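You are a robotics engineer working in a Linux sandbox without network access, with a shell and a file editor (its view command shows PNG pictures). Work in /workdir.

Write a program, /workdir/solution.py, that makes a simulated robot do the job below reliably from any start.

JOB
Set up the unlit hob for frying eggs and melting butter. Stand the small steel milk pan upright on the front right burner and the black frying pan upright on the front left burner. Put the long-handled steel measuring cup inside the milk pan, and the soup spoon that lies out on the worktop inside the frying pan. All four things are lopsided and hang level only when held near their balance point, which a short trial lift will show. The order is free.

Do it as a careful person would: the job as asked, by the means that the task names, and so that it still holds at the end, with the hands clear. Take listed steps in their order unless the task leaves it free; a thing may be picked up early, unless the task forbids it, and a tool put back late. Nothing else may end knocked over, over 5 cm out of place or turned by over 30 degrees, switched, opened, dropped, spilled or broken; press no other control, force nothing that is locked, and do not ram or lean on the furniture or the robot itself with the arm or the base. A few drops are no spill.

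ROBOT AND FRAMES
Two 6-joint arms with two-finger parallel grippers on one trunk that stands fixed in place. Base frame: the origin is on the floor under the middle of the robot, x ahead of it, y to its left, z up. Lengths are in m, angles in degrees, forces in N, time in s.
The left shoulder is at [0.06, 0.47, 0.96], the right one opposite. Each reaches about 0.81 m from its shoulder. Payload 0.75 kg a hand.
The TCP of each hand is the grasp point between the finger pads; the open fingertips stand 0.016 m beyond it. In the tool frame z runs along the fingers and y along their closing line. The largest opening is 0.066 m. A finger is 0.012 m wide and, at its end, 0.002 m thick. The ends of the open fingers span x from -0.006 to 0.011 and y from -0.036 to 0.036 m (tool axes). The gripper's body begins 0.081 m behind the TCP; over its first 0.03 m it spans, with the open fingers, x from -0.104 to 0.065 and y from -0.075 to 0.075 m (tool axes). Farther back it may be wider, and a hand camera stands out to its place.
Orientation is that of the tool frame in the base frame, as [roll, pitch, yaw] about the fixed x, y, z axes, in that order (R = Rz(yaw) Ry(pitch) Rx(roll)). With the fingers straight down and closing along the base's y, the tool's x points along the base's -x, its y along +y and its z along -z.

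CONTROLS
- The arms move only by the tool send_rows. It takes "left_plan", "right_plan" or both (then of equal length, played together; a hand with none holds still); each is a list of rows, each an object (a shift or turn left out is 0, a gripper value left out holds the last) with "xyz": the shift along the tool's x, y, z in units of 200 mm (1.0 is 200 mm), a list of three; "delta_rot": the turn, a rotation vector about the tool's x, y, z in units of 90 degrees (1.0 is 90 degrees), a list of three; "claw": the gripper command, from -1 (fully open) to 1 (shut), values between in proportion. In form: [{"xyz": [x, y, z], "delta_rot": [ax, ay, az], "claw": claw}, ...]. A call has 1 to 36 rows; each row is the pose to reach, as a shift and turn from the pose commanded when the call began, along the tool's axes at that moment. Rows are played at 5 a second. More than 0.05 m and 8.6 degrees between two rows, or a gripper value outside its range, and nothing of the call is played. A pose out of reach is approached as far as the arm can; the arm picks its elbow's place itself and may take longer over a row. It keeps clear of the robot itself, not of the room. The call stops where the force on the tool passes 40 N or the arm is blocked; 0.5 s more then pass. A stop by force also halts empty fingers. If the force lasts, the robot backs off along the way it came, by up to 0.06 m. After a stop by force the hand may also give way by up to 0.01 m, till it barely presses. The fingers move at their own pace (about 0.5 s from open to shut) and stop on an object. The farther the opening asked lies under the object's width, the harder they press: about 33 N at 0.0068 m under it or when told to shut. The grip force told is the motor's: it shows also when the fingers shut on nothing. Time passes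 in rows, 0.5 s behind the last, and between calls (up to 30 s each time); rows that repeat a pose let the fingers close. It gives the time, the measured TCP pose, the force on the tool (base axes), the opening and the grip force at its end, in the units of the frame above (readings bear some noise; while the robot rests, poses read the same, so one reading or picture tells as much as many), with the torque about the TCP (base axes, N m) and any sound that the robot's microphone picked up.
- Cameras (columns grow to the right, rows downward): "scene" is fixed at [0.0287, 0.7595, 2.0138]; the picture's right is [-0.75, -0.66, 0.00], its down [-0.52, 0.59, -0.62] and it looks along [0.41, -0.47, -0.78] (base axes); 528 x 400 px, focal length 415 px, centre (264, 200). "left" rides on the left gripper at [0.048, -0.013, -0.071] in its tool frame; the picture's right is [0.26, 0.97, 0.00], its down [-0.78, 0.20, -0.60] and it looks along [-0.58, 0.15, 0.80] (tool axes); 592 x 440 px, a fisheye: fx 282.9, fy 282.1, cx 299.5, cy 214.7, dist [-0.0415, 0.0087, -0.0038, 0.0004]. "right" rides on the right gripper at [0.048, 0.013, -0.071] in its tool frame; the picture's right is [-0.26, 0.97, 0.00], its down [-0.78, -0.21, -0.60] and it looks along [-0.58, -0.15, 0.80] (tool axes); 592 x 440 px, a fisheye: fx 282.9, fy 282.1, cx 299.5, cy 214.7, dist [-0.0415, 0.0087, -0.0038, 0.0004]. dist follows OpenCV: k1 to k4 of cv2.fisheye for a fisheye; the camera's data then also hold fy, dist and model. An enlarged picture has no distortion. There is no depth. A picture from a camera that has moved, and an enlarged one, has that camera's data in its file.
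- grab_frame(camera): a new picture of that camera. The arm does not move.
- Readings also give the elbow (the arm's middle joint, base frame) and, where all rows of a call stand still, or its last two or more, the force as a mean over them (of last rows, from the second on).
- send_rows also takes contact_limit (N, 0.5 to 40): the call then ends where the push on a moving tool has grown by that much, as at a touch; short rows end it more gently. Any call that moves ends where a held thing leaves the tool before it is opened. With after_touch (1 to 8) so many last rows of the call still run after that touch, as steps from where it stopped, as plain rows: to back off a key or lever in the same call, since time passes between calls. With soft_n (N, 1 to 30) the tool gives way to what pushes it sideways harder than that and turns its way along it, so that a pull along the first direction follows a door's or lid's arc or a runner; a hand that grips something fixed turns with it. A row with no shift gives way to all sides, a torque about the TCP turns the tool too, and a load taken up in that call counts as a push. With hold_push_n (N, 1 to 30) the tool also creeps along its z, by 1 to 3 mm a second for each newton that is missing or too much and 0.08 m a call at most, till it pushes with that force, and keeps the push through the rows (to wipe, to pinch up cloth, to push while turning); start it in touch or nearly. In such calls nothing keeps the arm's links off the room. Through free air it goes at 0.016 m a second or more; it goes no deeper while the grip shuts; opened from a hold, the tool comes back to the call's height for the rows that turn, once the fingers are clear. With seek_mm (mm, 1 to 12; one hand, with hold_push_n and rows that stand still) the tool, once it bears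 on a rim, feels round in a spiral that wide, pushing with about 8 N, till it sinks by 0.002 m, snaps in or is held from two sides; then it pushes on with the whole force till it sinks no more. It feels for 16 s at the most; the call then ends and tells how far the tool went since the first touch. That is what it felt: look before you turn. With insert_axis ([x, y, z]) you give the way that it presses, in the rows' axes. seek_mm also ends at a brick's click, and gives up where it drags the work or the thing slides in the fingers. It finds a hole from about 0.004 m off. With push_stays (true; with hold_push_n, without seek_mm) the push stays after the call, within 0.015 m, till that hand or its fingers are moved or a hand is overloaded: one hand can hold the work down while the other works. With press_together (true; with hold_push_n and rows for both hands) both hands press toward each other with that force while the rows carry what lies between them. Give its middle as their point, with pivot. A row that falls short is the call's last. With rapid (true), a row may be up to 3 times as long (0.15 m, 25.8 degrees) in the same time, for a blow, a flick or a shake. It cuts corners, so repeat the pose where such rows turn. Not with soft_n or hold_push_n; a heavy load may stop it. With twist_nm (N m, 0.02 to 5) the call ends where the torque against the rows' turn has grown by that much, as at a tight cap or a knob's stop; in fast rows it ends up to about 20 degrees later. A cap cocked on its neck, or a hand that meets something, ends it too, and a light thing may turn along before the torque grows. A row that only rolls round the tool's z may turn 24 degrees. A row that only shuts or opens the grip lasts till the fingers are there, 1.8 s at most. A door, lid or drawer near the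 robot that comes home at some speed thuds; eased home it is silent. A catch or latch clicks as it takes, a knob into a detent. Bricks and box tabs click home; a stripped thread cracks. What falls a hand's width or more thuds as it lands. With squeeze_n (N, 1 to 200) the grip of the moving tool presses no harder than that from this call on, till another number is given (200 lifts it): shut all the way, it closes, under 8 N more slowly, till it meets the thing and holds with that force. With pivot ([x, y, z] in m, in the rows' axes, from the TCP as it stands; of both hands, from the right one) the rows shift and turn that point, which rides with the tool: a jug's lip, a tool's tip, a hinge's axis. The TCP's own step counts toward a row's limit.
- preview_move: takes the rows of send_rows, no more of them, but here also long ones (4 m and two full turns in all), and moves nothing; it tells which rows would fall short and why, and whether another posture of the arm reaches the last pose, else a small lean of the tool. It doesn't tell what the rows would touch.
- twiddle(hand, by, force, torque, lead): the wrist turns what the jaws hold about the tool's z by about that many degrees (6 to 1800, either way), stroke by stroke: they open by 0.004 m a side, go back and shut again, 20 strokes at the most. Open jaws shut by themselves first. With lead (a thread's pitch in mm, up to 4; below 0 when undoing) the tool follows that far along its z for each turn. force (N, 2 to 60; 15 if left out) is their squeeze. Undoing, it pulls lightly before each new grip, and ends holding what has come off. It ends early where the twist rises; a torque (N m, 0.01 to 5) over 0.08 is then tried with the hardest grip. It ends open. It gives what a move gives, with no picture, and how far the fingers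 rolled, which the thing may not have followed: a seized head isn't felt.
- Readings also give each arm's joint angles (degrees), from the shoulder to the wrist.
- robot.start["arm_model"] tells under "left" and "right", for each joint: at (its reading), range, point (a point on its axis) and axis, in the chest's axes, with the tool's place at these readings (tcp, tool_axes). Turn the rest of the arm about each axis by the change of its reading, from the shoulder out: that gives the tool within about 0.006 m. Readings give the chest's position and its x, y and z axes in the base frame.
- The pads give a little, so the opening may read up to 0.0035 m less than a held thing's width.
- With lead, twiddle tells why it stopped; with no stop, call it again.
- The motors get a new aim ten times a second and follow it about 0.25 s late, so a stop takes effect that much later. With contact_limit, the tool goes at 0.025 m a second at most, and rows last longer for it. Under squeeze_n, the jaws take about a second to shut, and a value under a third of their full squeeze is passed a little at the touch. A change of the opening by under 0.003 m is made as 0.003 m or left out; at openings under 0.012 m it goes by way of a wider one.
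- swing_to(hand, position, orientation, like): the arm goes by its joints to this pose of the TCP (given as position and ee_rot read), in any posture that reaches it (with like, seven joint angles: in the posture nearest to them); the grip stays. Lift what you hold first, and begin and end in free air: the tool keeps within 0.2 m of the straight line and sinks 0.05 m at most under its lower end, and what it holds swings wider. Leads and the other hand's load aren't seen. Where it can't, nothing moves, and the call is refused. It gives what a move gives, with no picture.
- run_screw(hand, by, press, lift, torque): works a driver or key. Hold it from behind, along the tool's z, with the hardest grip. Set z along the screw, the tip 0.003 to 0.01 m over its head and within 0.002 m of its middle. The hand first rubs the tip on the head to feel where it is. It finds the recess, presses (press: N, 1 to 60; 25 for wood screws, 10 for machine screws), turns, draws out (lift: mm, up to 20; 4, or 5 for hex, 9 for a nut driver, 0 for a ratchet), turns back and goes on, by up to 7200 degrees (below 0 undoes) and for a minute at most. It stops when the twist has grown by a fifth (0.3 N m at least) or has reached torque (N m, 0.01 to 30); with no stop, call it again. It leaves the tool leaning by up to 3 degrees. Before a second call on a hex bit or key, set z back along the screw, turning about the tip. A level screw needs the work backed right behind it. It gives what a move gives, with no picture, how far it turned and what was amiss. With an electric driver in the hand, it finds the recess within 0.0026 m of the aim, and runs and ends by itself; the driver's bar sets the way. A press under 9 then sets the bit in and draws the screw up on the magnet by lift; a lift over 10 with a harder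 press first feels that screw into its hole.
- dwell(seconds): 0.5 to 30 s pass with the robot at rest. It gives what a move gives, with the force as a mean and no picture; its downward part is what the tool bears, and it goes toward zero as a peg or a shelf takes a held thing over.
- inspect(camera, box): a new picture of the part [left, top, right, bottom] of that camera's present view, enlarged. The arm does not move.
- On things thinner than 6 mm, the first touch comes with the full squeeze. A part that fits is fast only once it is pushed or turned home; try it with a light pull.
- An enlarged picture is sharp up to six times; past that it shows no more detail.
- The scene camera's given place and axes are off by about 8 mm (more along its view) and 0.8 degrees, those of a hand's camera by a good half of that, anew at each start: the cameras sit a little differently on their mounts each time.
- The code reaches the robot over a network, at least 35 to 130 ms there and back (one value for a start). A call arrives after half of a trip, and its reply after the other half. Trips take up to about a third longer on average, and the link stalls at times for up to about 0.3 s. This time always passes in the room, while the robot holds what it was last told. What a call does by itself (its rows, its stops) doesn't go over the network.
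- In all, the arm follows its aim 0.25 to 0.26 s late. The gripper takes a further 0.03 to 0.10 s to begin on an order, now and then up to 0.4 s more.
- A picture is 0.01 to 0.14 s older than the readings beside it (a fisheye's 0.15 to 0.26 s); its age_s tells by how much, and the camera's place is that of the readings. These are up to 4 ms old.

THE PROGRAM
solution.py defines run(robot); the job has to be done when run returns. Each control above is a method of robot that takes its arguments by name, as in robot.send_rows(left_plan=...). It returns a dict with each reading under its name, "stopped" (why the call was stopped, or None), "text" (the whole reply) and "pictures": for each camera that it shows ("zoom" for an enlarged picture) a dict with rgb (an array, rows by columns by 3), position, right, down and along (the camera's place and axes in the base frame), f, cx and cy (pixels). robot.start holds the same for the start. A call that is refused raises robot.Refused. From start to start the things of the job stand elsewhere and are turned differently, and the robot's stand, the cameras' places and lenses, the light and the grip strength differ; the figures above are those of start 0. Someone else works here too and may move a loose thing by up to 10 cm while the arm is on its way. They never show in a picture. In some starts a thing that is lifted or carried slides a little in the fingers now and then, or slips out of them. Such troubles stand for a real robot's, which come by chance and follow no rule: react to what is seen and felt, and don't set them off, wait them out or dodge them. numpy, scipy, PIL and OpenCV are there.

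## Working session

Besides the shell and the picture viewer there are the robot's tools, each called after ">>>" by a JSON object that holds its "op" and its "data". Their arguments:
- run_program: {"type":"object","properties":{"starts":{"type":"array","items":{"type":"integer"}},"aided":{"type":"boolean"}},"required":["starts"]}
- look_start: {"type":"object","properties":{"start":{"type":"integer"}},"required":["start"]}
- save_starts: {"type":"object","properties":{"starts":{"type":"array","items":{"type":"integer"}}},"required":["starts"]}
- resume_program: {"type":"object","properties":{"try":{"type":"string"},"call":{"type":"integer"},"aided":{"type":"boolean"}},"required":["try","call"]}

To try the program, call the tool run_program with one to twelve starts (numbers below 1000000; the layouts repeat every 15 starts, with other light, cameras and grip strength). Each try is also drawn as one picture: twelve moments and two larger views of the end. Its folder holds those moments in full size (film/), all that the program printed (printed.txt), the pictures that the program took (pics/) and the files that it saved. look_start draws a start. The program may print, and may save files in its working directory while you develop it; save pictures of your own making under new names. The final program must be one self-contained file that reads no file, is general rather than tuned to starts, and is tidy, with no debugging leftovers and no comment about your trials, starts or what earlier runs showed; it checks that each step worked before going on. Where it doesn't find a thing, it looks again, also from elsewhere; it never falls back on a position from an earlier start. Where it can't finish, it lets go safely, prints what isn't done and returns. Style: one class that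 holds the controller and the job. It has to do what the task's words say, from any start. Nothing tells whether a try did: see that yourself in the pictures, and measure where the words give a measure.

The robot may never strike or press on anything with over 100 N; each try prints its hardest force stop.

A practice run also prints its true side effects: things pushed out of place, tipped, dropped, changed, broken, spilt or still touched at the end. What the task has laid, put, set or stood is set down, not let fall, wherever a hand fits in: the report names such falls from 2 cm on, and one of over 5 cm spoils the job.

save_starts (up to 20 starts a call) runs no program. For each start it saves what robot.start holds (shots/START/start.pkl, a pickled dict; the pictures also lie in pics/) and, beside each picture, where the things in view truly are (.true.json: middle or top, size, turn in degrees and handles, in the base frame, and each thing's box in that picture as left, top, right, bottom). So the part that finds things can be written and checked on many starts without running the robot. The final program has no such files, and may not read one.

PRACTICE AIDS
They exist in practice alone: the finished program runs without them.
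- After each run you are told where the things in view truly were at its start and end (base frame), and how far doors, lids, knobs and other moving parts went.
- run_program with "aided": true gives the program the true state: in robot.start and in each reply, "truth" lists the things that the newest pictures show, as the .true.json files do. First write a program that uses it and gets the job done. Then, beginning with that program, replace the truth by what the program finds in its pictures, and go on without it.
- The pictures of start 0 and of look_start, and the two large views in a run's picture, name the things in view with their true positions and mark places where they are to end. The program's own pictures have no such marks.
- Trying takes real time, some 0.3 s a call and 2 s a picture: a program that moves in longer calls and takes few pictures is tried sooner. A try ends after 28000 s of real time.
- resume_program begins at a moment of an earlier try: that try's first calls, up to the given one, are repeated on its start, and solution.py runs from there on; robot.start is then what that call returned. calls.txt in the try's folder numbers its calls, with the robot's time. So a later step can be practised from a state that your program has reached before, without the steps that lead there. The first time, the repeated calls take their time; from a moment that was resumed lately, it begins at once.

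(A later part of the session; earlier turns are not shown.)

```bash
cd /workdir; cat src/a_plan.py src/b_core.py src/c_plan.py
```

```text
# ---------------------------------------------------------------- reach, room and grasps

# What a hand or its load must keep off, in the hob's frame: x range, y range, top.
SUPPORTS = (-0.110, 0.335, -0.332, 0.332, GRATE - WORKTOP)
HOB_BLOCKS = np.array([
    SUPPORTS,
    (-0.175, 0.335, -0.345, 0.345, 0.009),      # the plate
    (-0.160, -0.110, -0.160, 0.160, 0.032)])    # the knobs
BACK_BLOCKS = np.array([
    (0.180, 0.600, 0.300, 1.300, 0.250),        # the back of the worktop, where tall things stand
    (0.120, 0.600, -1.300, -0.360, 0.250),
    (0.055, 0.600, -1.300, -0.620, 0.300),
    (0.335, 0.600, -1.300, 1.300, 1.000)])      # the wall
HAND = {"frying pan": "left", "soup spoon": "left", "milk pan": "right", "measuring cup": "right"}
HOLDER = {"soup spoon": "frying pan", "measuring cup": "milk pan"}
# How a small thing rests in its pan, as height and pitch: the cup's handle lies on the rim.
IN_PAN = {"soup spoon": (0.0, 0.0), "measuring cup": (0.0056, np.radians(9))}
BALANCE = {"frying pan": 0.045, "milk pan": 0.035, "measuring cup": 0.025, "soup spoon": 0.045}
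FOUND, TRACKED = 0.42, 0.25
LEG = 0.04                # a load is carried this far between two looks at it
MARGIN = 0.018            # and keeps this far from everything
MOST_COST = 14.0          # of a plan that is still carried out
STAND_OFF = 0.065         # from a grasp, where the hand stops to look


def things_of(hand):
    return [name for name in HAND if HAND[name] == hand]


def hop_height(name):
    """How high over its goal a thing arrives: clear of the support, or of its pan's rim."""
    return 0.025 + (SHAPES[HOLDER[name]]["rim"][1] - 0.005 if name in HOLDER else 0)


def leaning_planes(hob, side):
    """The planes in which a thing may lean on the front, the corner or this side of the hob."""
    for (front, _, _, half, top), leans in zip(HOB_BLOCKS, (range(5, 41, 5), (5, 11))):
        corner = hob @ make_pose((front, side * half, top))
        for downhill in map(heading, side * np.radians(np.linspace(90, 180, 7))):
            for lean in np.radians(leans):
                tipped = corner @ make_pose(rotation=turn(lean * np.cross(UP, downhill)))
                yield tipped @ np.linalg.inv(corner) @ make_pose((WORKTOP + top) * UP)


def backed(pose, distance):
    return pose @ make_pose(-distance * UP)


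def ramp(value, low, high):
    return np.maximum((value - low) / (high - low), 0)


def angle_between(a, b):
    return np.degrees(np.arccos(np.clip((a * b).sum(axis=-1), -1, 1)))


def arm_axes(hand, poses):
    """For poses of the hand: the wrist from the shoulder, and the axes of the joints up to it."""
    pointing = poses[..., :3, 2]
    wrist = poses[..., :3, 3] - HAND_LENGTH * pointing - SHOULDER[hand]
    outward, across = unit(wrist), unit(np.cross(UP, wrist))
    bend = np.arccos(np.minimum(np.linalg.norm(wrist, axis=-1, keepdims=True) / (2 * ARM_LINK), 1))
    forearm = np.cos(bend) * outward - np.sin(bend) * np.cross(outward, across)
    return wrist, across, forearm, unit(np.cross(forearm, pointing))


def arm_strain(hand, poses):
    """How near each pose of the hand is to the arm's limits: 0 at ease, 1 at a limit."""
    wrist, across, forearm, hinge = arm_axes(hand, poses)
    pitch = angle_between(forearm, poses[..., :3, 2])
    return np.max([ramp(np.linalg.norm(wrist, axis=-1), 0.53, 0.595),
                   ramp(np.linalg.norm(wrist[..., :2], axis=-1), 0.22, 0.12),
                   ramp(pitch, 105, 122), ramp(pitch, 40, 15),
                   ramp(angle_between(hinge, across), 50, 110),
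                   ramp(angle_between(hinge, poses[..., :3, 1]), 120, 165)], axis=0)


def strain_cost(hand, poses):
    strain = arm_strain(hand, poses).max()
    return 1.5 * strain ** 2 + 3 * ramp(strain, 1.0, 1.15) if strain < 1.15 else np.inf


def error_model(hand, pose, camera=None):
    """The 6 x 15 matrix that turns an arm's errors into the error of its TCP, or of its camera."""
    wrist, across, forearm, hinge = arm_axes(hand, pose)
    point = (pose if camera is None else camera)[:3, 3] - SHOULDER[hand]
    joints = ((0, UP), (0, across), (wrist - ARM_LINK * forearm, across),
              (wrist, forearm), (wrist, hinge), (wrist, pose[:3, 2]))
    columns = np.array([np.r_[np.cross(axis, point - spot), axis] for spot, axis in joints]).T
    mount = np.kron(np.eye(2), pose[:3, :3]) * (camera is not None)
    return np.hstack([columns, mount, np.eye(6)[:, :3]])


def hand_points(opening):
    """Points on the fingers, the gripper's body and its camera, in the tool frame."""
    sections = finger_sections(opening)[:, :5]
    fingers = [(sections[:, :-1] + share * np.diff(sections, axis=1)).reshape(-1, 3)
               for share in (0, 0.25, 0.5, 0.75)]
    body = [(x, y, z) for x in np.linspace(-0.104, 0.065, 10) for y in np.linspace(-0.075, 0.075, 9)
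            for z in (-0.081, -0.111) if z > -0.1 or abs(y) > 0.07 or not -0.1 < x < 0.06]
    camera = [(x, y, z) for x, z in ((0.065, -0.058), (0.05, -0.069)) for y in np.linspace(-0.035, 0.035, 6)]
    return np.vstack(fingers + [body, camera])


def approach_points(opening):
    """The hand's points all along the last stretch to a grasp."""
    return np.vstack([hand_points(opening) - back * UP for back in (0, 0.02, 0.04, 0.06)])


def thing_points(shape):
    """Points on the rim, the foot and the underside of the handle, in the thing's frame."""
    x, z, _, thickness = np.array(shape["handle"]).T
    along = np.linspace(x[0], x[-1] + 0.01, 12)
    foot = shape["floor"][0] if shape["floor"] else 0.005
    return np.vstack([circle(*shape["rim"], 36), circle(foot, 0, 36),
                      np.c_[along, np.zeros(12), np.interp(along, x, z - thickness)]])


def line_distance(points, corners):
    """From points in a plane to a chain of straight lines."""
    distances = []
    for start, end in zip(corners, corners[1:]):
        line = np.subtract(end, start)
        share = np.clip((points - start) @ line / (line @ line), 0, 1)
        distances.append(np.linalg.norm(points - start - share[..., None] * line, axis=-1))
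    return np.min(distances, axis=0)


def thing_distance(shape, pose, points):
    x, y, z = np.moveaxis(apply(np.linalg.inv(pose), points), -1, 0)
    foot = shape["floor"][0] if shape["floor"] else 0.005
    bowl = line_distance(np.stack([np.hypot(x, y), z], -1), [(0, 0), (foot, 0), shape["rim"]])
    handle = np.array(shape["handle"])
    spine = np.vstack([(shape["rim"][0], handle[0, 1]), handle[:, :2], handle[-1, :2] + (0.005, 0)])
    width, thickness = handle[:, 2:].max(axis=0)
    aside = np.maximum(np.abs(y) - width + thickness, 0)
    return np.minimum(bowl, np.hypot(line_distance(np.stack([x, z], -1), spine), aside) - thickness)


def block_distance(blocks, hob, points):
    """From points to the nearest of these blocks; negative inside."""
    x, y, z = np.moveaxis(apply(np.linalg.inv(hob), points)[..., None], -2, 0)
    x0, x1, y0, y1, top = blocks.T
    outside = np.array([np.maximum(x0 - x, x - x1), np.maximum(y0 - y, y - y1), z - top])
    return (np.linalg.norm(np.maximum(outside, 0), axis=0) + np.minimum(outside.max(axis=0), 0)).min(axis=-1)


def glide(start, end, spin, count):
    """Poses along a straight line that turn by `spin` about the vertical on the way."""
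    rest = gap(start, nudge(end, np.r_[0, 0, 0, -spin * UP]))
    shares = np.linspace(0, 1, count)[:, None]
    poses = np.tile(np.eye(4), (count, 1, 1))
    poses[:, :3, 3] = start[:3, 3] + shares * rest[:3]
    poses[:, :3, :3] = turn(shares * spin * UP) @ turn(shares * rest[3:]) @ start[:3, :3]
    return poses


def legs_of(way):
    """Splits a way into stretches of about one LEG."""
    steps = np.array([gap(a, b) for a, b in zip(way, way[1:])])
    lengths = np.maximum(np.linalg.norm(steps[:, :3], axis=1), 0.15 * np.linalg.norm(steps[:, 3:], axis=1))
    marks = (np.cumsum(lengths) - lengths / 2) // LEG
    return [way[1:][marks == mark] for mark in np.unique(marks)]


def spins_between(start, end):
    """The two ways round from one pose to another, as angles about the vertical."""
    (xx, xy), (yx, yy) = (end[:3, :3] @ start[:3, :3].T)[:2, :2]
    spin = np.arctan2(yx - xy, xx + yy)
    return spin, spin - np.copysign(2 * np.pi, spin)


def make_grasp(contact, axes, depth, openings, cost):
    """A grasp in the thing's frame whose fingertips reach `depth` beyond the point of contact.

    `openings` are those of the fingers as they come, as they hold and as they leave.
    """
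    return SimpleNamespace(pose=make_pose(contact + (depth - FINGERTIP) * axes[:, 2], axes), contact=contact,
                           opening=openings[0], width=openings[1], release=openings[2], cost=cost)


def wall_grasps(radius, height, slope, depth, release, azimuths, leans):
    """Pinches of a bowl's wall at these angles from the handle, leaning along the wall."""
    grasps, slope = [], np.radians(slope)
    for outward in map(heading, np.radians(azimuths)):
        down = -np.sin(slope) * outward - np.cos(slope) * UP
        for closing in np.outer((-1, 1), np.cos(slope) * outward - np.sin(slope) * UP):
            for lean in leans:
                axes = np.c_[np.cross(closing, down), closing, down] @ turn([0, -np.radians(lean), 0])
                grasps.append(make_grasp(radius * outward + height * UP + (depth - 0.012) * down, axes,
                                         0.012, (0.028, 0.003, release), abs(lean) / 100))
    return grasps


def handle_grasps(x, height, width, depth, leans):
    """Pinches of a handle's edges, with the camera facing the bowl or the handle's end."""
    return [make_grasp(np.array([x, 0, height]), hand_pose(UP, yaw, lean)[:3, :3], depth - abs(lean) / 7000,
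                       (0.038, width, width + 0.013), abs(lean) / 100 + (yaw == 0) * 0.2)
            for yaw in (180, 0) for lean in leans]


def all_grasps():
    """For each thing, the grasps that the open hand can take without meeting the thing itself."""
    leans = (0, 15, 25, 35)
    grasps = {
        "frying pan": wall_grasps(0.1227, 0.043, 33, 0.036, 0.028, (-60, -45, -35, 35, 45, 60), (0,)),
        "milk pan": wall_grasps(0.067, 0.0713, 0, 0.042, 0.028,
                                (-150, -135, -50, 45, 60, 75, 90, 110, 130, 150, 180), leans),
        "measuring cup": wall_grasps(0.039, 0.052, 3, 0.026, 0.018, (-90, -70, -50, 50, 70, 90), leans)
        + handle_grasps(0.059, 0.0513, 0.017, 0.023, (-15,) + leans)
        + handle_grasps(0.100, 0.0515, 0.018, 0.023, (-15,) + leans),
        "soup spoon": handle_grasps(0.050, 0.017, 0.006, 0.014, leans),
    }
    for name, shape in SHAPES.items():
        for grasp in grasps[name]:
            grasp.lever = np.linalg.norm(grasp.contact[:2] - (BALANCE[name], 0))
        grasps[name] = [grasp for grasp in grasps[name] if thing_distance(
            shape, np.linalg.inv(grasp.pose), approach_points(grasp.opening)).min() > 0.002]
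    return grasps


class HobJob:
    """The controller of both arms and the job that they do."""

    def __init__(self, robot):
        self.robot = robot
        self.reading = robot.start
        self.outlines = {name: thing_outline(shape) for name, shape in SHAPES.items()}
        self.grasps = all_grasps()
        self.things = {}                # the last seen pose of each thing
        self.in_doubt = set(SHAPES)     # the things that may not be there any more
        self.load = None                # the thing that is gripped
        self.hob = None
        self.scene_error = np.zeros(6)
        self.speckle_map = None
        self.aim = {hand: self.read_pose(hand) for hand in SIDE}
        # Per arm: six joint offsets, the camera's error on its mount, the shift of its foot.
        self.arm_error = {hand: np.zeros(15) for hand in SIDE}
        self.fixes = {hand: [] for hand in SIDE}
        self.idle_lead = {hand: np.zeros(6) for hand in SIDE}    # the middle of each joint's friction

    # ------------------------------------------------------------ the scene camera

    def scene_view(self, box):
        view = make_view(self.robot.inspect(camera="scene", box=box)["pictures"]["zoom"])
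        view.pose = nudge(view.pose, self.scene_error)
        self.hide_arms(view)
        return view

    def hide_arms(self, view):
        cube = np.array(np.meshgrid(*[(-1, 1)] * 3)).reshape(3, -1).T
        for hand in SIDE:
            pose, elbow = self.true_pose(hand), self.reading[hand + "_elbow"]
            wrist = backed(pose, HAND_LENGTH)[:3, 3]
            for ends in ((SHOULDER[hand], elbow), (elbow, wrist), (wrist, backed(pose, 0.1)[:3, 3])):
                hide(view, np.vstack([end + 0.035 * cube for end in ends]))
            hide(view, apply(pose, cube * (0.08, 0.04, 0.015) - (0.02, 0, 0.095)))
            for finger in apply(pose, finger_sections(self.opening(hand))):
                hide(view, finger.reshape(-1, 3))

    def scene_close_up(self, points):
        """An enlarged scene picture around these points, or nothing if they are out of view."""
        whole = make_view(self.robot.start["pictures"]["scene"])
        pixels = project(whole, points, nudge(whole.pose, self.scene_error))
        frame = np.array(whole.grey.shape[::-1])
        middle = (pixels.min(axis=0) + pixels.max(axis=0)) / 2
        if (middle < 0).any() or (middle > frame).any():
            return []
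        half = frame * np.clip((np.ptp(pixels, axis=0) / frame).max() * 1.15, 0.2, 1.0) / 2
        middle = np.clip(middle, half, frame - half)
        return [self.scene_view([int(v) for v in np.r_[middle - half, middle + half]])]

    def scene_mosaic(self, zoom=3):
        """The whole scene picture, enlarged tile by tile and evened out in brightness."""
        mosaic = make_view(self.robot.grab_frame(camera="scene")["pictures"]["scene"])
        rows, columns = mosaic.grey.shape
        coarse = cv2.resize(mosaic.grey, None, fx=zoom, fy=zoom, interpolation=cv2.INTER_LINEAR)
        mosaic.pose = nudge(mosaic.pose, self.scene_error)
        mosaic.focal, mosaic.centre = mosaic.focal * zoom, (mosaic.centre + 0.5) * zoom - 0.5
        mosaic.grey, mosaic.clear = coarse.copy(), np.ones_like(coarse)
        for top in np.linspace(0, rows - rows / zoom, zoom).round().astype(int).tolist():
            for left in np.linspace(0, columns - columns / zoom, zoom).round().astype(int).tolist():
                tile = self.scene_view([left, top, left + columns // zoom, top + rows // zoom])
                scale = mosaic.focal / tile.focal
                warp = np.c_[np.diag(scale), mosaic.centre - scale * tile.centre - (zoom * left, zoom * top)]
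                place = np.s_[zoom * top:zoom * top + rows, zoom * left:zoom * left + columns]
                fine = cv2.warpAffine(tile.grey, warp, coarse[place].shape[::-1],
                                      borderMode=cv2.BORDER_REPLICATE)
                mosaic.grey[place] = fine + blur(coarse[place] - fine, 8)
        return mosaic

    def find_hob(self, view):
< truncated lines 295-349 >
...ngs.items():
            radius, height = SHAPES[name]["rim"]
            hide(view, apply(pose, np.r_[circle(radius, 0), circle(radius, height)]))
        self.speckle_map = speckle(view, MAP_CORNER, MAP_SIZE)
        front_row = int((self.hob[0, 3] + COUNTER_FRONT - MAP_CORNER[0]) / MAP_STEP)
        self.speckle_map[:max(front_row, 0)] = 0

    # ------------------------------------------------------------ where the hands truly are

    def read_pose(self, hand):
        rotation = Rotation.from_euler("xyz", self.reading[hand + "_ee_rot"], degrees=True)
        return make_pose(self.reading[hand + "_position"], rotation.as_matrix())

    def opening(self, hand):
        return self.reading[hand + "_grip_width"]

    def true_pose(self, hand):
        pose = self.read_pose(hand)
        return nudge(pose, error_model(hand, pose) @ self.arm_error[hand])

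    def as_read(self, hand, pose):
        """What the arm reads when its hand truly has this pose."""
        read = pose
        for _ in range(2):
            read = nudge(pose, -error_model(hand, read) @ self.arm_error[hand])
        return read

    def lag(self, hand):
        """How far the aim leads the hand; the soft joints turn it into force."""
        return gap(self.read_pose(hand), self.aim[hand])

    def locate_camera(self, view):
        """The pose of a hand's camera from the worktop's speckle, or None if too little is seen."""
        prior, half, cells = view.pose, 14, 380
        slack, trial = np.r_[[0.02] * 3, [0.06] * 3], np.zeros(6)
        padded = np.pad(self.speckle_map, cells)
        for reach in (36, 6, 3):
            view.pose = nudge(prior, trial * slack)
            height = view.pose[2, 3] - WORKTOP
            below = view.pose[:2, 3] + 0.3 * height * view.pose[:2, 2]
            first = ((below - MAP_CORNER) / MAP_STEP).astype(int) - cells // 2
            first = np.clip(first, 50 - cells, np.array(MAP_SIZE) - 50)
            corner = MAP_CORNER + first * MAP_STEP
            pattern = speckle(view, corner, (cells, cells))
            seen, mapped = [], []
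            for i in range(half, cells - half, half):
                for j in range(half, cells - half, half):
                    spot = corner + MAP_STEP * np.array([i, j])
                    patch = pattern[i - half:i + half + 1, j - half:j + half + 1]
                    if (patch == 0).mean() > 0.3 or np.linalg.norm(spot - view.pose[:2, 3]) > 2.5 * height:
                        continue
                    row, column = first + (i, j) + cells - half - reach
                    span = 2 * (half + reach) + 1
                    shift = best_shift(padded[row:row + span, column:column + span], patch)
                    if shift is not None:
                        seen.append(np.r_[spot, WORKTOP])
                        mapped.append(np.r_[spot + MAP_STEP * shift, WORKTOP])
            seen, mapped, view.pose, guess = np.array(seen), np.array(mapped), prior, view.pose
            if len(seen) < 12:
                return None
            _, agree = cv2.estimateAffine2D(1000 * seen[:, :2], 1000 * mapped[:, :2],
                                            ransacReprojThreshold=4, maxIters=5000)
            agree = agree.ravel() > 0
            pixels, mapped = project(view, seen[agree], guess), mapped[agree]

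            def errors(values):
                return (project(view, mapped, nudge(prior, values * slack)) - pixels).ravel()

            trial = least_squares(lambda values: np.r_[2 * soften(errors(values), 0.7), values], trial).x
        good = np.linalg.norm(errors(trial).reshape(-1, 2), axis=1) < 1.0
        return nudge(prior, trial * slack) if good.sum() >= 40 and good.mean() > 0.7 else None

    def hand_view(self, hand, calibrate=False):
        """A new picture of a hand's camera at its true pose, with the fingers masked."""
        view = make_view(self.robot.grab_frame(camera=hand)["pictures"][hand])
        given, model = view.pose, error_model(hand, self.read_pose(hand), view.pose)
        view.pose = nudge(given, model @ self.arm_error[hand])
        rows, columns = np.indices(view.grey.shape)
        view.clear[np.hypot(columns - view.centre[0], rows - view.centre[1]) > 0.98 * view.focal[0]] = 0
        for finger in apply(self.true_pose(hand), finger_sections(self.opening(hand))):
            for k in range(len(FINGER) - 1):
                hide(view, finger[k:k + 2].reshape(-1, 3))
        view.clear = cv2.erode(view.clear, np.ones((9, 9)))
        located = self.locate_camera(view) if calibrate else None
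        if located is not None:
            self.fixes[hand].append((model, gap(given, located)))
            self.fit_arm(hand)
            view.pose = nudge(given, model @ self.arm_error[hand])
        return view

    def fit_arm(self, hand):
        slack = np.r_[[np.radians(2.0)] * 6, [0.005] * 3, [np.radians(0.5)] * 3, 0.01, 0.01, 0.002]
        noise = np.r_[[0.0007] * 3, [np.radians(0.15)] * 3]

        def misfit(trial):
            errors = [(model @ (trial * slack) - error) / noise for model, error in self.fixes[hand]]
            return np.r_[soften(np.concatenate(errors), 4.0), trial]

        rows = np.vstack([model * slack / noise[:, None] for model, _ in self.fixes[hand]] + [np.eye(15)])
        wanted = np.concatenate([error / noise for _, error in self.fixes[hand]] + [np.zeros(15)])
        start = np.linalg.lstsq(rows, wanted, rcond=None)[0]
        self.arm_error[hand] = least_squares(misfit, start).x * slack

    # ------------------------------------------------------------ moving

    def swing(self, hand, pose):
        """A free move by the joints, for an empty hand high over the worktop; if refused, it stays."""
        angles = Rotation.from_matrix(pose[:3, :3]).as_euler("xyz", degrees=True)
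        try:
            self.reading = self.robot.swing_to(hand=hand, position=pose[:3, 3].tolist(),
                                               orientation=angles.tolist(), like=[0, 0, 0, 90, 0, 90, 0])
        except self.robot.Refused:
            return
        self.aim[hand] = self.read_pose(hand) if self.reading["stopped"] else pose

    def play(self, hand, poses, **options):
        """Plays poses to aim at as rows; returns why the arm was stopped, or None."""
        for first in range(0, len(poses), 36):
            batch, back = poses[first:first + 36], np.linalg.inv(self.aim[hand])
            rows = [{"xyz": (step[:3] / 0.2).tolist(), "delta_rot": (step[3:] / (np.pi / 2)).tolist()}
                    for step in (gap(np.eye(4), back @ pose) for pose in batch)]
            self.reading = self.robot.send_rows(**{hand + "_plan": rows}, **options)
            if self.reading["stopped"]:
                self.aim[hand] = self.read_pose(hand)
                return self.reading["stopped"]
            self.aim[hand] = batch[-1]
        return None

    def trace(self, hand, aims, speed):
        """Leads the aim through these poses, easing in and out; `speed` is the mean, in m/s."""
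        aims = [self.aim[hand], *aims]
        steps = np.array([gap(a, b) for a, b in zip(aims, aims[1:])])
        lengths = np.maximum(np.linalg.norm(steps[:, :3], axis=1), 0.3 * np.linalg.norm(steps[:, 3:], axis=1))
        marks = np.r_[0, np.cumsum(lengths + 1e-9)]
        count = int(5 * marks[-1] / speed) + 1
        places = np.interp(marks[-1] * (1 - np.cos(np.pi * np.arange(1, count + 1) / count)) / 2,
                           marks, np.arange(len(marks)))
        legs = np.minimum(places.astype(int), len(steps) - 1)
        return self.play(hand, [nudge(aims[leg], steps[leg] * (place - leg)) for leg, place in zip(legs, places)])

    def follow(self, hand, poses, speed):
        """Takes the true hand along a way, aiming high enough for it not to sag under it."""
        lag = self.lag(hand)
        lag[:3] = max(lag[2], 0.012) * UP
        return self.trace(hand, [nudge(self.as_read(hand, pose), lag) for pose in poses], speed)

    def correct(self, hand, error):
        """Moves the hand by a small step; a joint that turns back is first led through its friction."""
        joints = error_model(hand, self.read_pose(hand))[:, :6]
        lead, wanted = np.linalg.lstsq(joints, np.c_[self.lag(hand), error], rcond=1e-3)[0].T
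        self.idle_lead[hand] = np.clip(self.idle_lead[hand], lead - FRICTION, lead + FRICTION)
        extra = (self.idle_lead[hand] + FRICTION * np.sign(wanted) - lead) * (np.abs(wanted) > np.radians(0.2))
        ready = nudge(self.aim[hand], joints @ extra)
        return self.trace(hand, [ready, nudge(ready, error)], 0.06)

    def move(self, hand, target, tolerance=0.003):
        """Takes the true hand a short way to a pose, and corrects what the soft joints leave."""
        for attempt in range(6):
            error = gap(self.true_pose(hand), target)
            if max(np.linalg.norm(error[:3]), 0.1 * np.linalg.norm(error[3:])) < tolerance:
                break
            if self.correct(hand, 0.9 * error):
                return self.reading["stopped"]
        return None

    def grip(self, hand, opening, rows=2):
        claw = 1 - 2 * opening / FULL_OPENING
        self.reading = self.robot.send_rows(**{hand + "_plan": [{"claw": claw}] * rows})

    def park(self, hand):
        self.swing(hand, hand_pose((0.08, SIDE[hand] * 0.20, 1.14), -90 * SIDE[hand]))

    # ------------------------------------------------------------ planning

    def clearance(self, points, ignore=(), blocks=HOB_BLOCKS):
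        """For each set of points, how far it keeps from these blocks and from the things."""
        distances = [thing_distance(SHAPES[name], pose, points)
                     for name, pose in self.things.items() if name not in ignore]
        return np.min(distances + [block_distance(blocks, self.hob, points)], axis=0).min(axis=-1)

    def crowding(self, points):
        """The cost of coming near the tall things at the back; over 1 inside their zone."""
        return ramp(block_distance(BACK_BLOCKS, self.hob, points).min(), MARGIN, 0)

    def cargo(self, name):
        """A thing together with whatever lies in it."""
        inward, radius = np.linalg.inv(self.things[name]), SHAPES[name]["rim"][0]
        return [name] + [other for other in HOLDER if HOLDER[other] == name and other in self.things
                         and np.linalg.norm(apply(inward, self.things[other][:3, 3])) < radius]

    def burner(self, hand):
        return self.hob @ make_pose((0, SIDE[hand] * BURNER_SPAN, GRATE - WORKTOP))

    def goals(self, name, grasp):
        """The poses in which a thing may end, each with a cost."""
        hand = HAND[name]
        if name not in HOLDER:
            # With the handle over a bar of the support, a lopsided pan stands firmest.
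            return [(self.burner(hand) @ level_pose(0, 0, 0, np.radians(yaw * SIDE[hand])), cost)
                    for yaw, cost in ((90, 0.0), (180, 0.1), (0, 0.3), (-90, 0.3))]
        floor = self.things[HOLDER[name]] @ make_pose(SHAPES[HOLDER[name]]["floor"][1] * UP)
        if name == "soup spoon":
            (x, y), yaws = (-0.0645, 0), range(0, 360, 15)
        else:
            # The cup stands off the middle to leave room for fingers that reach into the pan.
            (x, y), yaws = -0.012 * unit(grasp.contact[:2]) * (grasp.contact[0] < 0.08), range(45, 316, 15)
        height, pitch = IN_PAN[name]
        inside = make_pose((x, y, height), turn([0, -pitch, 0]))
        return [(floor @ level_pose(0, 0, 0, np.radians(yaw)) @ inside, 0.0) for yaw in yaws]

    def route(self, start, end, spin, points, ignore=(), blocks=HOB_BLOCKS, margin=MARGIN):
        """A low way from start to end: the straight line, raised where points would come too near."""
        step = gap(start, end)
        line = glide(start, end, spin, int(max(np.linalg.norm(step[:2]) / 0.02, abs(spin) / 0.1)) + 3)
        swept = np.array([apply(pose, points) for pose in line])
        lifts = np.zeros(len(line))
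        for lift in np.arange(0, 0.16, 0.01):
            lifts[self.clearance(swept + lift * UP, ignore, blocks) < margin] = lift + 0.01
        heights = maximum_filter1d(line[:, 2, 3] + lifts, 5)
        heights = np.minimum(np.maximum.accumulate(heights), np.maximum.accumulate(heights[::-1])[::-1])
        line[:, 2, 3] = heights
        return line

    def tightness(self, pose, grasp, opening, ignore):
        """The cost of the open hand's nearness to all else on the last stretch to this grasp."""
        points = apply(pose @ grasp.pose, approach_points(opening))
        points[..., 2] = np.maximum(points[..., 2], pose[2, 3] + 0.02)    # what it stands on is no obstacle
        room = self.clearance(points, ignore)
        return ramp(room, 0.014, 0.003) + 2 * self.crowding(points) if room > 0.003 else np.inf

    def options(self, name):
        """Every grasp with every goal and way round that the arm can reach, each with a rough cost."""
        hand, start = HAND[name], self.things[name]
        for grasp in self.grasps[name]:
            gripping = start @ grasp.pose
            at_start = np.array([gripping, backed(gripping, STAND_OFF)])
            base = grasp.cost + 10 * grasp.lever + self.tightness(start, grasp, grasp.opening, [name])
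            if base + strain_cost(hand, at_start) == np.inf:
                continue
            for goal, cost in self.goals(name, grasp):
                for spin in spins_between(start, goal):
                    way = glide(raised(start, 0.05), raised(goal, hop_height(name)), spin, 12)
                    poses = np.concatenate([at_start, way @ grasp.pose, [goal @ grasp.pose]])
                    yield SimpleNamespace(grasp=grasp, goal=goal, spin=spin,
                                          cost=base + cost + strain_cost(hand, poses) + 0.15 * abs(spin))

    def plan(self, name):
        """The best option once the room at the goal and the way there are counted in, or None."""
        best, limit, hop, cargo = None, MOST_COST, hop_height(name), self.cargo(name)
        for option in sorted(self.options(name), key=lambda option: option.cost):
            if option.cost >= limit:
                break
            grasp, goal = option.grasp, option.goal
            option.cost += self.tightness(goal, grasp, grasp.release, cargo)
            if option.cost >= limit:
                continue
            points = np.r_[thing_points(SHAPES[name]), apply(grasp.pose, hand_points(grasp.width))]
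            way = self.route(raised(self.things[name], 0.02), raised(goal, hop), option.spin, points, cargo)
            extra_height = max(way[:, 2, 3].max() - goal[2, 3] - hop, 0)
            option.cost += (5 * extra_height + 2 * ramp(extra_height, 0.05, 0.1)
                            + 2 * self.crowding(np.array([apply(pose, points) for pose in way])))
            if option.cost < limit and strain_cost(HAND[name], way @ grasp.pose) < np.inf:
                best, limit = option, option.cost
        return best
```

```bash
cd /workdir; cat src/d_job.py; cat build.sh; cat src/dev_tools.py src/trace.py
```

```text
    # ------------------------------------------------------------ looking for things

    def middle(self, name):
        """The middle of a thing with its handle, where it was last seen."""
        shape = SHAPES[name]
        return apply(self.things[name], ((shape["handle"][-1][0] - shape["rim"][0]) / 2, 0, 0))

    def note(self, name, pose):
        self.things[name] = pose
        self.in_doubt.discard(name)

    def over_supports(self, pose):
        x, y, _ = apply(np.linalg.inv(self.hob), pose[:3, 3])
        front, back, right, left, _ = SUPPORTS
        return front < x < back and right < y < left

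    def close_up(self, name, margin=0.02):
        points = apply(self.things[name], thing_points(SHAPES[name]))
        return self.scene_close_up(np.vstack([points + shift for shift in circle(margin, 0, 4)]))

    def survey(self, hand):
        """Pictures of the hand's side of the worktop, from postures that also calibrate its arm."""
        side, front, views = SIDE[hand], self.hob[0, 3] + COUNTER_FRONT, []
        self.rise(hand)
        for x, y, z, yaw, lean in ((0.0, 0.42, 1.14, 0, 0), (0.0, 0.70, 1.14, 0, 0), (0.11, 0.72, 1.11, -80, 0),
                                   (0.16, 0.60, 1.10, 0, 30), (0.14, 0.45, 1.12, 80, 15)):
            self.swing(hand, hand_pose((front + x, side * y, z), side * yaw, lean))
            views.append(self.hand_view(hand, calibrate=True))
        return views

    def look_around(self, hand, spot):
        """Two pictures of a spot from different sides."""
        away = spot - SHOULDER[hand]
        distance, views = np.hypot(*away[:2]), []
        for aside in (-0.5, 0.5):
            facing = np.arctan2(away[1], away[0]) + aside
            position = spot - np.clip(distance - 0.25, 0.03, 0.12) * heading(facing)
            position[2] = 1.11
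            self.travel(hand, hand_pose(position, np.degrees(facing), np.interp(distance, (0.5, 0.62), (0, 20))))
            views.append(self.hand_view(hand, calibrate=True))
        return views

    def search(self, name, views, low, high, fallen=False):
        """Looks for a thing between two corners and keeps its pose; tells if it is there.

        One that may have fallen is also looked for in its pan, and leaning on the hob.
        """
        model = views, SHAPES[name], self.outlines[name]
        fits = [(score, pose) for level in (WORKTOP, GRATE)
                for score, pose in search_outline(*model, low, high, [make_pose(level * UP)])
                if self.over_supports(pose) == (level == GRATE)]
        if fallen and HOLDER.get(name) in self.things:
            pan, (radius, floor), (height, pitch) = self.things[HOLDER[name]], SHAPES[HOLDER[name]]["floor"], IN_PAN[name]
            plane = make_pose((pan[2, 3] + floor + height) * UP)
            fits += search_outline(*model, pan[:2, 3] - radius, pan[:2, 3] + radius, [plane], pitch)
        if fallen and all(score < 0.55 for score, _ in fits):
            fits += [(score, pose) for score, pose in search_outline(*model, low, high, list(leaning_planes(self.hob, SIDE[HAND[name]])))
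                     if apply(pose, thing_points(SHAPES[name]))[:, 2].min() > WORKTOP - 0.01]
        score, pose = max(fits, key=lambda fit: fit[0], default=(0.0, None))
        if score >= FOUND:
            self.note(name, pose)
        return score >= FOUND

    def search_side(self, name, views):
        x, y = self.hob[:2, 3]
        near, far = sorted((y, SIDE[HAND[name]] * 1.05))
        return self.search(name, views, np.array([x + COUNTER_FRONT, near]), np.array([x + 0.25, far]))

    def look_for(self, name):
        """Finds a thing again: near its last place, or else anywhere on its side."""
        hand = HAND[name]
        self.grip(hand, FULL_OPENING)
        if name in self.things:
            spot = self.things[name][:2, 3]
            views = self.look_around(hand, self.middle(name)) + self.close_up(name, 0.12)
            if self.search(name, views, spot - 0.15, spot + 0.15, True):
                return True
        views = self.survey(hand)
        self.park(hand)
        return self.search_side(name, views + [self.scene_mosaic()])

    def track(self, name, views, guess, slack):
        """Refits a thing close to a guess of its pose; tells if it is there."""
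        pose = fit_outline(views, self.outlines[name], guess, slack, (10, 6, 3, 2))
        there = visible_score(views, self.outlines[name], pose) >= TRACKED
        if there:
            self.note(name, pose)
        return there

    def glance(self, name, margin=0.02):
        """A thing from close by, where edges count as a match over more pixels, and from the scene."""
        view = self.hand_view(HAND[name])
        view.edges = [blur(part, 2.0) for part in edge_field(view.grey, 1.5)]
        return [view] + self.close_up(name, margin)

    def confirm(self, name, views):
        """Measures a thing where it was set down; it stays in doubt if it isn't seen there."""
        self.in_doubt.add(name)
        if name in HOLDER:
            return self.track(name, views, self.things[name], LEANING)
        spot = self.things[name][:2, 3]
        return self.search(name, views, spot - 0.03, spot + 0.03)

    def stands_still(self, name):
        """Tells if a pan is where it was, or at least isn't seen anywhere else near by."""
        before, views = self.things[name], self.glance(name, 0.1)
        if visible_score(views, self.outlines[name], before) < 0.4:
            self.search(name, views, before[:2, 3] - 0.12, before[:2, 3] + 0.12)
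        if np.linalg.norm(gap(before, self.things[name])[:3]) > 0.012:
            self.in_doubt.add(name)
        return name not in self.in_doubt

    # ------------------------------------------------------------ handling

    def travel(self, hand, target):
        """Takes the empty hand to a pose, over whatever is in the way."""
        if self.true_pose(hand)[0, 3] < 0.15:
            self.swing(hand, hand_pose((0.30, SIDE[hand] * 0.42, 1.14)))
        start = self.true_pose(hand)
        spin = min(spins_between(start, target), key=lambda spin: 0.01 * abs(spin)
                   + arm_strain(hand, glide(start, target, spin, 40)).max())
        way = self.route(start, target, spin, hand_points(self.opening(hand)), (), np.r_[HOB_BLOCKS, BACK_BLOCKS], 0.025)
        return self.follow(hand, [*way, target], 0.14)

    def rise(self, hand):
        """Takes the empty hand up and toward its shoulder, from where it can swing freely."""
        pose = self.true_pose(hand)
        if pose[2, 3] < 1.11 or pose[0, 3] > 0.45:
            away = pose[:3, 3] - SHOULDER[hand]
            facing = np.arctan2(away[1], away[0])
            self.travel(hand, hand_pose(SHOULDER[hand] + 0.32 * heading(facing) + 0.18 * UP, np.degrees(facing)))

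    def reach(self, name, grasp):
        """Brings the open fingers round a thing; tells if it was still there to be gripped."""
        hand, planned = HAND[name], self.things[name]
        self.grip(hand, grasp.opening)
        if self.travel(hand, backed(planned @ grasp.pose, STAND_OFF)):
            return False
        for distances in ((STAND_OFF,), (0.04, 0.012)):
            if any(self.move(hand, backed(self.things[name] @ grasp.pose, distance)) for distance in distances):
                return False
            if not self.track(name, self.glance(name), planned, RELATIVE):
                return False
        return not self.move(hand, self.things[name] @ grasp.pose, 0.002)

    def holds(self):
        """Tells by the fingers' opening if there is a load between them."""
        return self.load is not None and 0.0006 < self.opening(HAND[self.load.name]) < self.load.grasp.width + 0.008

    def measure_load(self):
        """Refits the load's pose in the fingers, where it may have turned or slid."""
        load, hand = self.load, self.true_pose(HAND[self.load.name])
        self.things[load.name] = hand @ load.held
        # The spoon is too slender to be measured between the fingers.
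        if load.name != "soup spoon":
            score, pose, shifted = fit_hanging(self.glance(load.name), self.outlines[load.name], hand, load.seat)
            if score >= TRACKED:
                self.things[load.name], load.held = pose, np.linalg.inv(hand) @ pose
                if shifted:
                    load.seat = load.held

    def droop(self):
        """The turn of the load in the fingers since it was gripped, about the tool's axes."""
        return gap(self.load.gripped, self.load.held)[3:]

    def firmly_held(self):
        """Tells if the load is still deep in the fingers and hangs nearly level."""
        if not self.holds():
            return False
        self.measure_load()
        slide = apply(self.load.held - self.load.gripped, self.load.grasp.contact)[2]
        return slide < 0.012 and np.linalg.norm(self.droop()) < self.load.leeway

    def hand_on_load(self):
        """The hand's pose in the frame of the load, set level as far as a small turn of the hand can."""
        droop = self.droop()
        rest = max(np.linalg.norm(droop) - np.radians(12), 0)
        levelled = nudge(self.load.held, np.r_[0, 0, 0, -rest * unit(droop)])
        return raised(np.linalg.inv(levelled), SHAPES[self.load.name]["rim"][0] * np.sin(rest))

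    def lift(self, name, grasp):
        """Grips a thing and makes a short trial lift; tells if it hangs level in the fingers."""
        hand, origin = HAND[name], self.things[name]
        held = np.linalg.inv(self.true_pose(hand)) @ origin
        self.load = SimpleNamespace(name=name, grasp=grasp, origin=origin, gripped=held, seat=held, held=held,
                                    cargo=self.cargo(name), leeway=np.radians(15))
        self.grip(hand, 0, rows=4)
        height = self.true_pose(hand)[2, 3] + 0.025
        for _ in range(4):
            missing = height - self.true_pose(hand)[2, 3]
            if not self.holds() or missing > 0.004 and self.correct(hand, np.r_[missing * UP, 0, 0, 0]):
                return False
        return self.firmly_held()

    def carry(self, goal, hop, spin):
        """Carries the load low and level to `hop` above a goal, leg by leg; tells if it got there."""
        name, hand = self.load.name, HAND[self.load.name]
        if name in HOLDER:
            self.load.leeway = np.radians(60)
        now = self.true_pose(hand) @ np.linalg.inv(self.hand_on_load())
        start, end = level_pose(*now[:3, 3], yaw_of(now)), raised(goal, hop)
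        spin = min(spins_between(start, end), key=lambda way_round: abs(way_round - spin))
        points = np.r_[thing_points(SHAPES[name]), apply(self.hand_on_load(), hand_points(self.opening(hand)))]
        way = self.route(start, end, spin, points, self.load.cargo)
        for leg in legs_of(np.concatenate([[now], way, [end]])):
            if self.follow(hand, leg @ self.hand_on_load(), 0.08) or not self.firmly_held():
                return False
        return True

    def lower(self, bottom):
        """Lowers the hand to a pose, or till its load stands; gives the height that is left.

        A standing load shows in steps that the hand doesn't follow. So does the joints' friction,
        which is why it takes more of them the higher the hand still is.
        """
        hand, unfollowed = HAND[self.load.name], 0.0
        height = self.true_pose(hand)[2, 3] - bottom[2, 3]
        for _ in range(24):
            if height < 0.0015 or unfollowed > 0.008 + min(height, 0.025) or not self.holds():
                break
            error, step = gap(self.true_pose(hand), bottom), min(np.clip(height / 2, 0.005, 0.015), height)
            stopped = self.correct(hand, np.r_[0.6 * error[:2], -step, 0.5 * error[3:]])
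            before, height = height, self.true_pose(hand)[2, 3] - bottom[2, 3]
            unfollowed = 0.0 if before - height > 0.6 * step else unfollowed + step - (before - height)
            if stopped:
                break
        self.things[self.load.name] = self.true_pose(hand) @ self.load.held
        return height

    def set_down(self, goal):
        """Lowers the load onto its goal; tells if it can be let go there."""
        name, hand = self.load.name, HAND[self.load.name]
        bottom = raised(goal, -0.001 if name in HOLDER else -0.003) @ self.hand_on_load()
        above = raised(bottom, max(self.true_pose(hand)[2, 3] - bottom[2, 3], 0))
        if self.move(hand, above, 0.004):
            return False
        return (self.lower(bottom) < 0.014 or name not in HOLDER) and self.holds()

    def give_up_load(self):
        """Sets a pan down at once, before it swings or drags; a light thing goes back to its place."""
        if self.load.name in HOLDER and self.holds():
            self.carry(self.load.origin, 0.025, 0.0)
        hand = self.true_pose(HAND[self.load.name])
        thing = hand @ self.load.held
        level = GRATE if self.over_supports(thing) else WORKTOP
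        self.lower(raised(hand, level - 0.003 - thing[2, 3]))

    def let_go(self, hand, opening):
        """Opens the fingers and draws them back along themselves."""
        self.load = None
        self.grip(hand, opening, rows=3)
        pose = self.true_pose(hand)
        self.follow(hand, [pose, backed(pose, STAND_OFF)], 0.06)

    # ------------------------------------------------------------ the job

    def in_place(self, name):
        if name in self.in_doubt or HOLDER.get(name) in self.in_doubt:
            return False
        pose = self.things[name]
        if name not in HOLDER:
            offset = pose[:3, 3] - self.burner(HAND[name])[:3, 3]
            return np.linalg.norm(offset) < 0.02 and tilt_of(pose) < 6
        holder = HOLDER[name]
        bowl = self.middle(name) if name == "soup spoon" else pose[:3, 3]
        x, y, z = apply(np.linalg.inv(self.things[holder]), bowl)
        return np.hypot(x, y) < 0.45 * SHAPES[holder]["floor"][0] and z < 0.025 and tilt_of(pose) < 25

    def try_to_place(self, name):
        """One go at taking a thing to its goal; unless it is seen there afterwards, it is in doubt."""
        hand, cargo, plan = HAND[name], self.cargo(name), self.plan(name)
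        placed = False
        if plan is not None:
            placed = (self.reach(name, plan.grasp) and self.lift(name, plan.grasp)
                      and self.carry(plan.goal, hop_height(name), plan.spin)
                      and (name not in HOLDER or self.stands_still(HOLDER[name]))
                      and self.set_down(plan.goal))
            if self.load and not placed:
                self.give_up_load()
                for grasp in self.grasps[name]:
                    grasp.cost += 5 * grasp.lever + 0.1 * (grasp is plan.grasp)
            self.let_go(hand, plan.grasp.release if placed else plan.grasp.opening)
        self.in_doubt.update(cargo)
        return placed and self.confirm(name, self.glance(name))

    def serve(self, hand):
        """Puts the pan of this side on its burner, and then the small thing into it."""
        names, lost = things_of(hand), set()
        for _ in range(8):
            lost |= {name for name in names if name in self.in_doubt - lost and not self.look_for(name)}
            waiting = [name for name in names if not self.in_place(name)]
            if not waiting or waiting[0] in lost:
                break
            self.try_to_place(waiting[0])
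        self.rise(hand)
        self.park(hand)

    def look_at_hob(self):
        """Finds the hob and maps the worktop; gives the scene picture, or None if there is no hob."""
        for turned_out in (False, True, False):
            for hand, side in SIDE.items():
                if turned_out:
                    self.swing(hand, hand_pose((0.24, side * 0.70, 1.14)))
                else:
                    self.park(hand)
            scene = self.scene_mosaic()
            if self.find_hob(scene):
                self.map_worktop(scene)
                return scene
        return None

    def set_up_hob(self):
        scene = self.look_at_hob()
        if scene is None:
            print("The hob wasn't found.")
            return
        for hand in SIDE:
            views = self.survey(hand) + [scene]
            for name in things_of(hand):
                self.search_side(name, views)
            self.serve(hand)
        for _ in range(2):
            for name in self.things:
                self.confirm(name, self.close_up(name))
            hands = [hand for hand in SIDE if not all(map(self.in_place, things_of(hand)))]
            for hand in hands:
                self.serve(hand)
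            if not hands:
                break

    def run(self):
        try:
            self.set_up_hob()
        except self.robot.Refused as refusal:
            print("A call was refused:", refusal)
            if self.load:
                self.in_doubt.add(self.load.name)
                self.give_up_load()
                self.let_go(HAND[self.load.name], self.load.grasp.opening)
        for name in HAND:
            if not self.in_place(name):
                print("Not done: the", name, "isn't seen in its place.")
#!/bin/bash
cd /workdir/src
cat a_geom.py a_plan.py b_core.py c_plan.py d_job.py dev_tools.py trace.py "$@" > ../solution.py
python3 -m pyflakes ../solution.py 2>/dev/null | head; python3 -c "import sys; sys.path.insert(0,'..'); import solution"


# ======== development only ========
import pickle, time
class Recorder:
    def __init__(s, robot):
        s.r = robot; s.start = robot.start; s.Refused = robot.Refused; s.log = [('start', {}, robot.start)]; s.truth = {}
        s.note(robot.start)
    def note(s, r):
        for t in r.get('truth', []) or []: s.truth[t['name']] = t
    def __getattr__(s, n):
        def f(**k):
            r = getattr(s.r, n)(**k); s.log.append((n, k, r)); s.note(r); return r
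        return f
LOG = []
def say(*a):
    LOG.append(' '.join(str(np.round(x, 4).tolist()) if isinstance(x, (np.ndarray, float, np.floating)) else str(x) for x in a))
def dump(rec):
    pickle.dump(rec.log, open('log.pkl', 'wb')); open('say.txt', 'w').write('\n'.join(LOG) + '\n')
OFF = {'frying pan': (-0.0775, 0, 0), 'milk pan': (-0.075, 0.0035, 0), 'measuring cup': (-0.0425, 0, 0), 'soup spoon': (0.0645, 0, 0)}
def truth_pose(t):
    p = level_pose(*t['centre'][:2], t['foot_top_z'][0], np.radians(t['yaw'])) @ make_pose(OFF[t['name']])
    return p @ level_pose(0, 0, 0, np.pi) if t['name'] == 'soup spoon' else p
def mm(step): return '[' + ' '.join('%.1f' % v for v in step[:3] * 1000) + ' | ' + ' '.join('%.1f' % v for v in np.degrees(step[3:])) + ']'

import traceback
class Traced(HobJob):
    depth = 0
    def W(s):
        b = s.robot.truth.get('front left burner')
        if b is None or s.hob is None: return None
        return s.hob @ np.linalg.inv(make_pose([b['top'][0], b['top'][1] - 0.225, WORKTOP]))
    def err(s, name):
        t = s.robot.truth.get(name); W = s.W()
        if t is None or W is None or name not in s.things: return ''
        p = s.things[name]; c = apply(p, np.r_[-np.array(OFF[name][:2]) * (-1 if name == 'soup spoon' else 1), HALF[name]])
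        dy = np.degrees(wrap(yaw_of(np.linalg.inv(W) @ p) - np.radians(t['yaw'] + (180 if name == 'soup spoon' else 0))))
        return 'err %s yaw %.1f tilt %.1f/%s truth %s' % (np.round(1000 * (c - apply(W, t['centre'])), 1).tolist(), dy, tilt_of(p), t['tilt'], t['centre'] + [t['yaw']] + t['foot_top_z'])
    def state(s, hand):
        r = s.reading
        return '#%d t %.0f at %s lag %s F %s open %.4f' % (len(s.robot.log) - 1, r['t'], np.round(s.true_pose(hand)[:3, 3], 4).tolist(), mm(s.lag(hand)), r[hand + '_contact_force'], s.opening(hand))
    def play(s, hand, poses, **k):
        r = HobJob.play(s, hand, poses, **k); say('      play', len(poses), s.state(hand), r or ''); 
        if r: print('STOP', s.reading['t'], r[:70])
        return r
    def let_go(s, hand, opening):
        s.robot.inspect(camera='scene', box=[0, 0, 528, 400])
        for n, t in s.robot.truth.items():
            if HAND.get(n) == hand: say('  before opening', n, t['centre'], t['yaw'], 'tilt', t['tilt'], s.state(hand))
        HobJob.let_go(s, hand, opening)
    def grip(s, hand, opening, rows=2):
        HobJob.grip(s, hand, opening, rows); say('      grip', opening, s.state(hand))
    def plan(s, name):
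        p = HobJob.plan(s, name)
        if p is None: say('PLAN', name, None); print('no plan', name); return p
        c = p.grasp.contact
        say('PLAN', name, 'r %.3f az %4.0f tilt %2.0f' % (np.hypot(*c[:2]), np.degrees(np.arctan2(c[1], c[0])), 180 - tilt_of(p.grasp.pose)), 'yaw %4.0f>%4.0f' % (np.degrees(yaw_of(s.things[name])), np.degrees(yaw_of(p.goal))), 'cost %.2f' % p.cost)
        return p
    def fit_arm(s, hand):
        m, e = s.fixes[hand][-1]; before = e - m @ s.arm_error[hand]; HobJob.fit_arm(s, hand)
        say('    fix', len(s.fixes[hand]), mm(before), 'mount', mm(s.arm_error[hand][6:12]))
    def keep(s, kind, name, views, prior, extra=None):
        small = [SimpleNamespace(**{**vars(v), 'grey': v.grey.astype(np.float16), 'clear': v.clear > 0.5, 'edges': None}) for v in views]
        FITS.append(dict(kind=kind, name=name, views=small, prior=prior, n=len(s.robot.log) - 1, truth=s.robot.truth.get(name), W=s.W(), hand=s.true_pose(HAND[name]), things=dict(s.things), hob=s.hob, extra=extra))
    def glance(s, name, *a):
        v = HobJob.glance(s, name, *a); s.keep('track' if not s.load else 'held' if s.load.name == name else 'still', name, v, s.things[name], s.load and dict(vars(s.load))); return v
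FITS = []
SCORES = []
def _wrap_score(f):
    def g(*a):
        v = f(*a); SCORES.append(round(v, 2)); return v
    return g
visible_score = _wrap_score(visible_score)
_so = search_outline
def search_outline(*a):
    r = _so(*a); SCORES.append([round(x[0], 2) for x in r]); return r
def _wrap(n):
    def f(s, *a):
        name = a[0] if a and isinstance(a[0], str) else s.load.name
        if n in ('reach', 'lift', 'carry', 'set_down', 'look_for', 'try_to_place', 'give_up_load'): say(' >', n, name)
        if n == 'search': s.keep('search', name, a[1] if len(a[1]) < 4 else [], s.things.get(name), a[2:])
        SCORES.clear(); t0 = time.process_time()
        r = getattr(HobJob, n)(s, *a)
        ok = r is None or bool(r)
        say('  <', n, name, 'ok' if ok else 'FAIL', list(SCORES), '#%d' % (len(s.robot.log) - 1), s.err(name), 'slide %.0f droop %s' % (1000 * apply(s.load.held - s.load.gripped, s.load.grasp.contact)[2], np.degrees(s.droop()).round().tolist()) if s.load else '', 'cpu %.1f' % (time.process_time() - t0))
        if not ok and n != 'try_to_place': print('fail', n, name, 't', round(s.reading['t']))
        SCORES.clear()
        return r
    setattr(Traced, n, f)
for n in ('search', 'track', 'firmly_held', 'reach', 'lift', 'carry', 'set_down', 'look_for', 'try_to_place', 'stands_still', 'give_up_load'): _wrap(n)
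HALF = {'frying pan': 0.038, 'milk pan': 0.049, 'measuring cup': 0.026, 'soup spoon': 0.009}
def PICK(name, grasps): return grasps
def run(robot):
    rec = Recorder(robot)
    try: Traced(rec).run()
    except Exception: print(traceback.format_exc()[-900:]); say(traceback.format_exc())
    finally: dump(rec); pickle.dump(FITS, open('fits.pkl', 'wb'))
```

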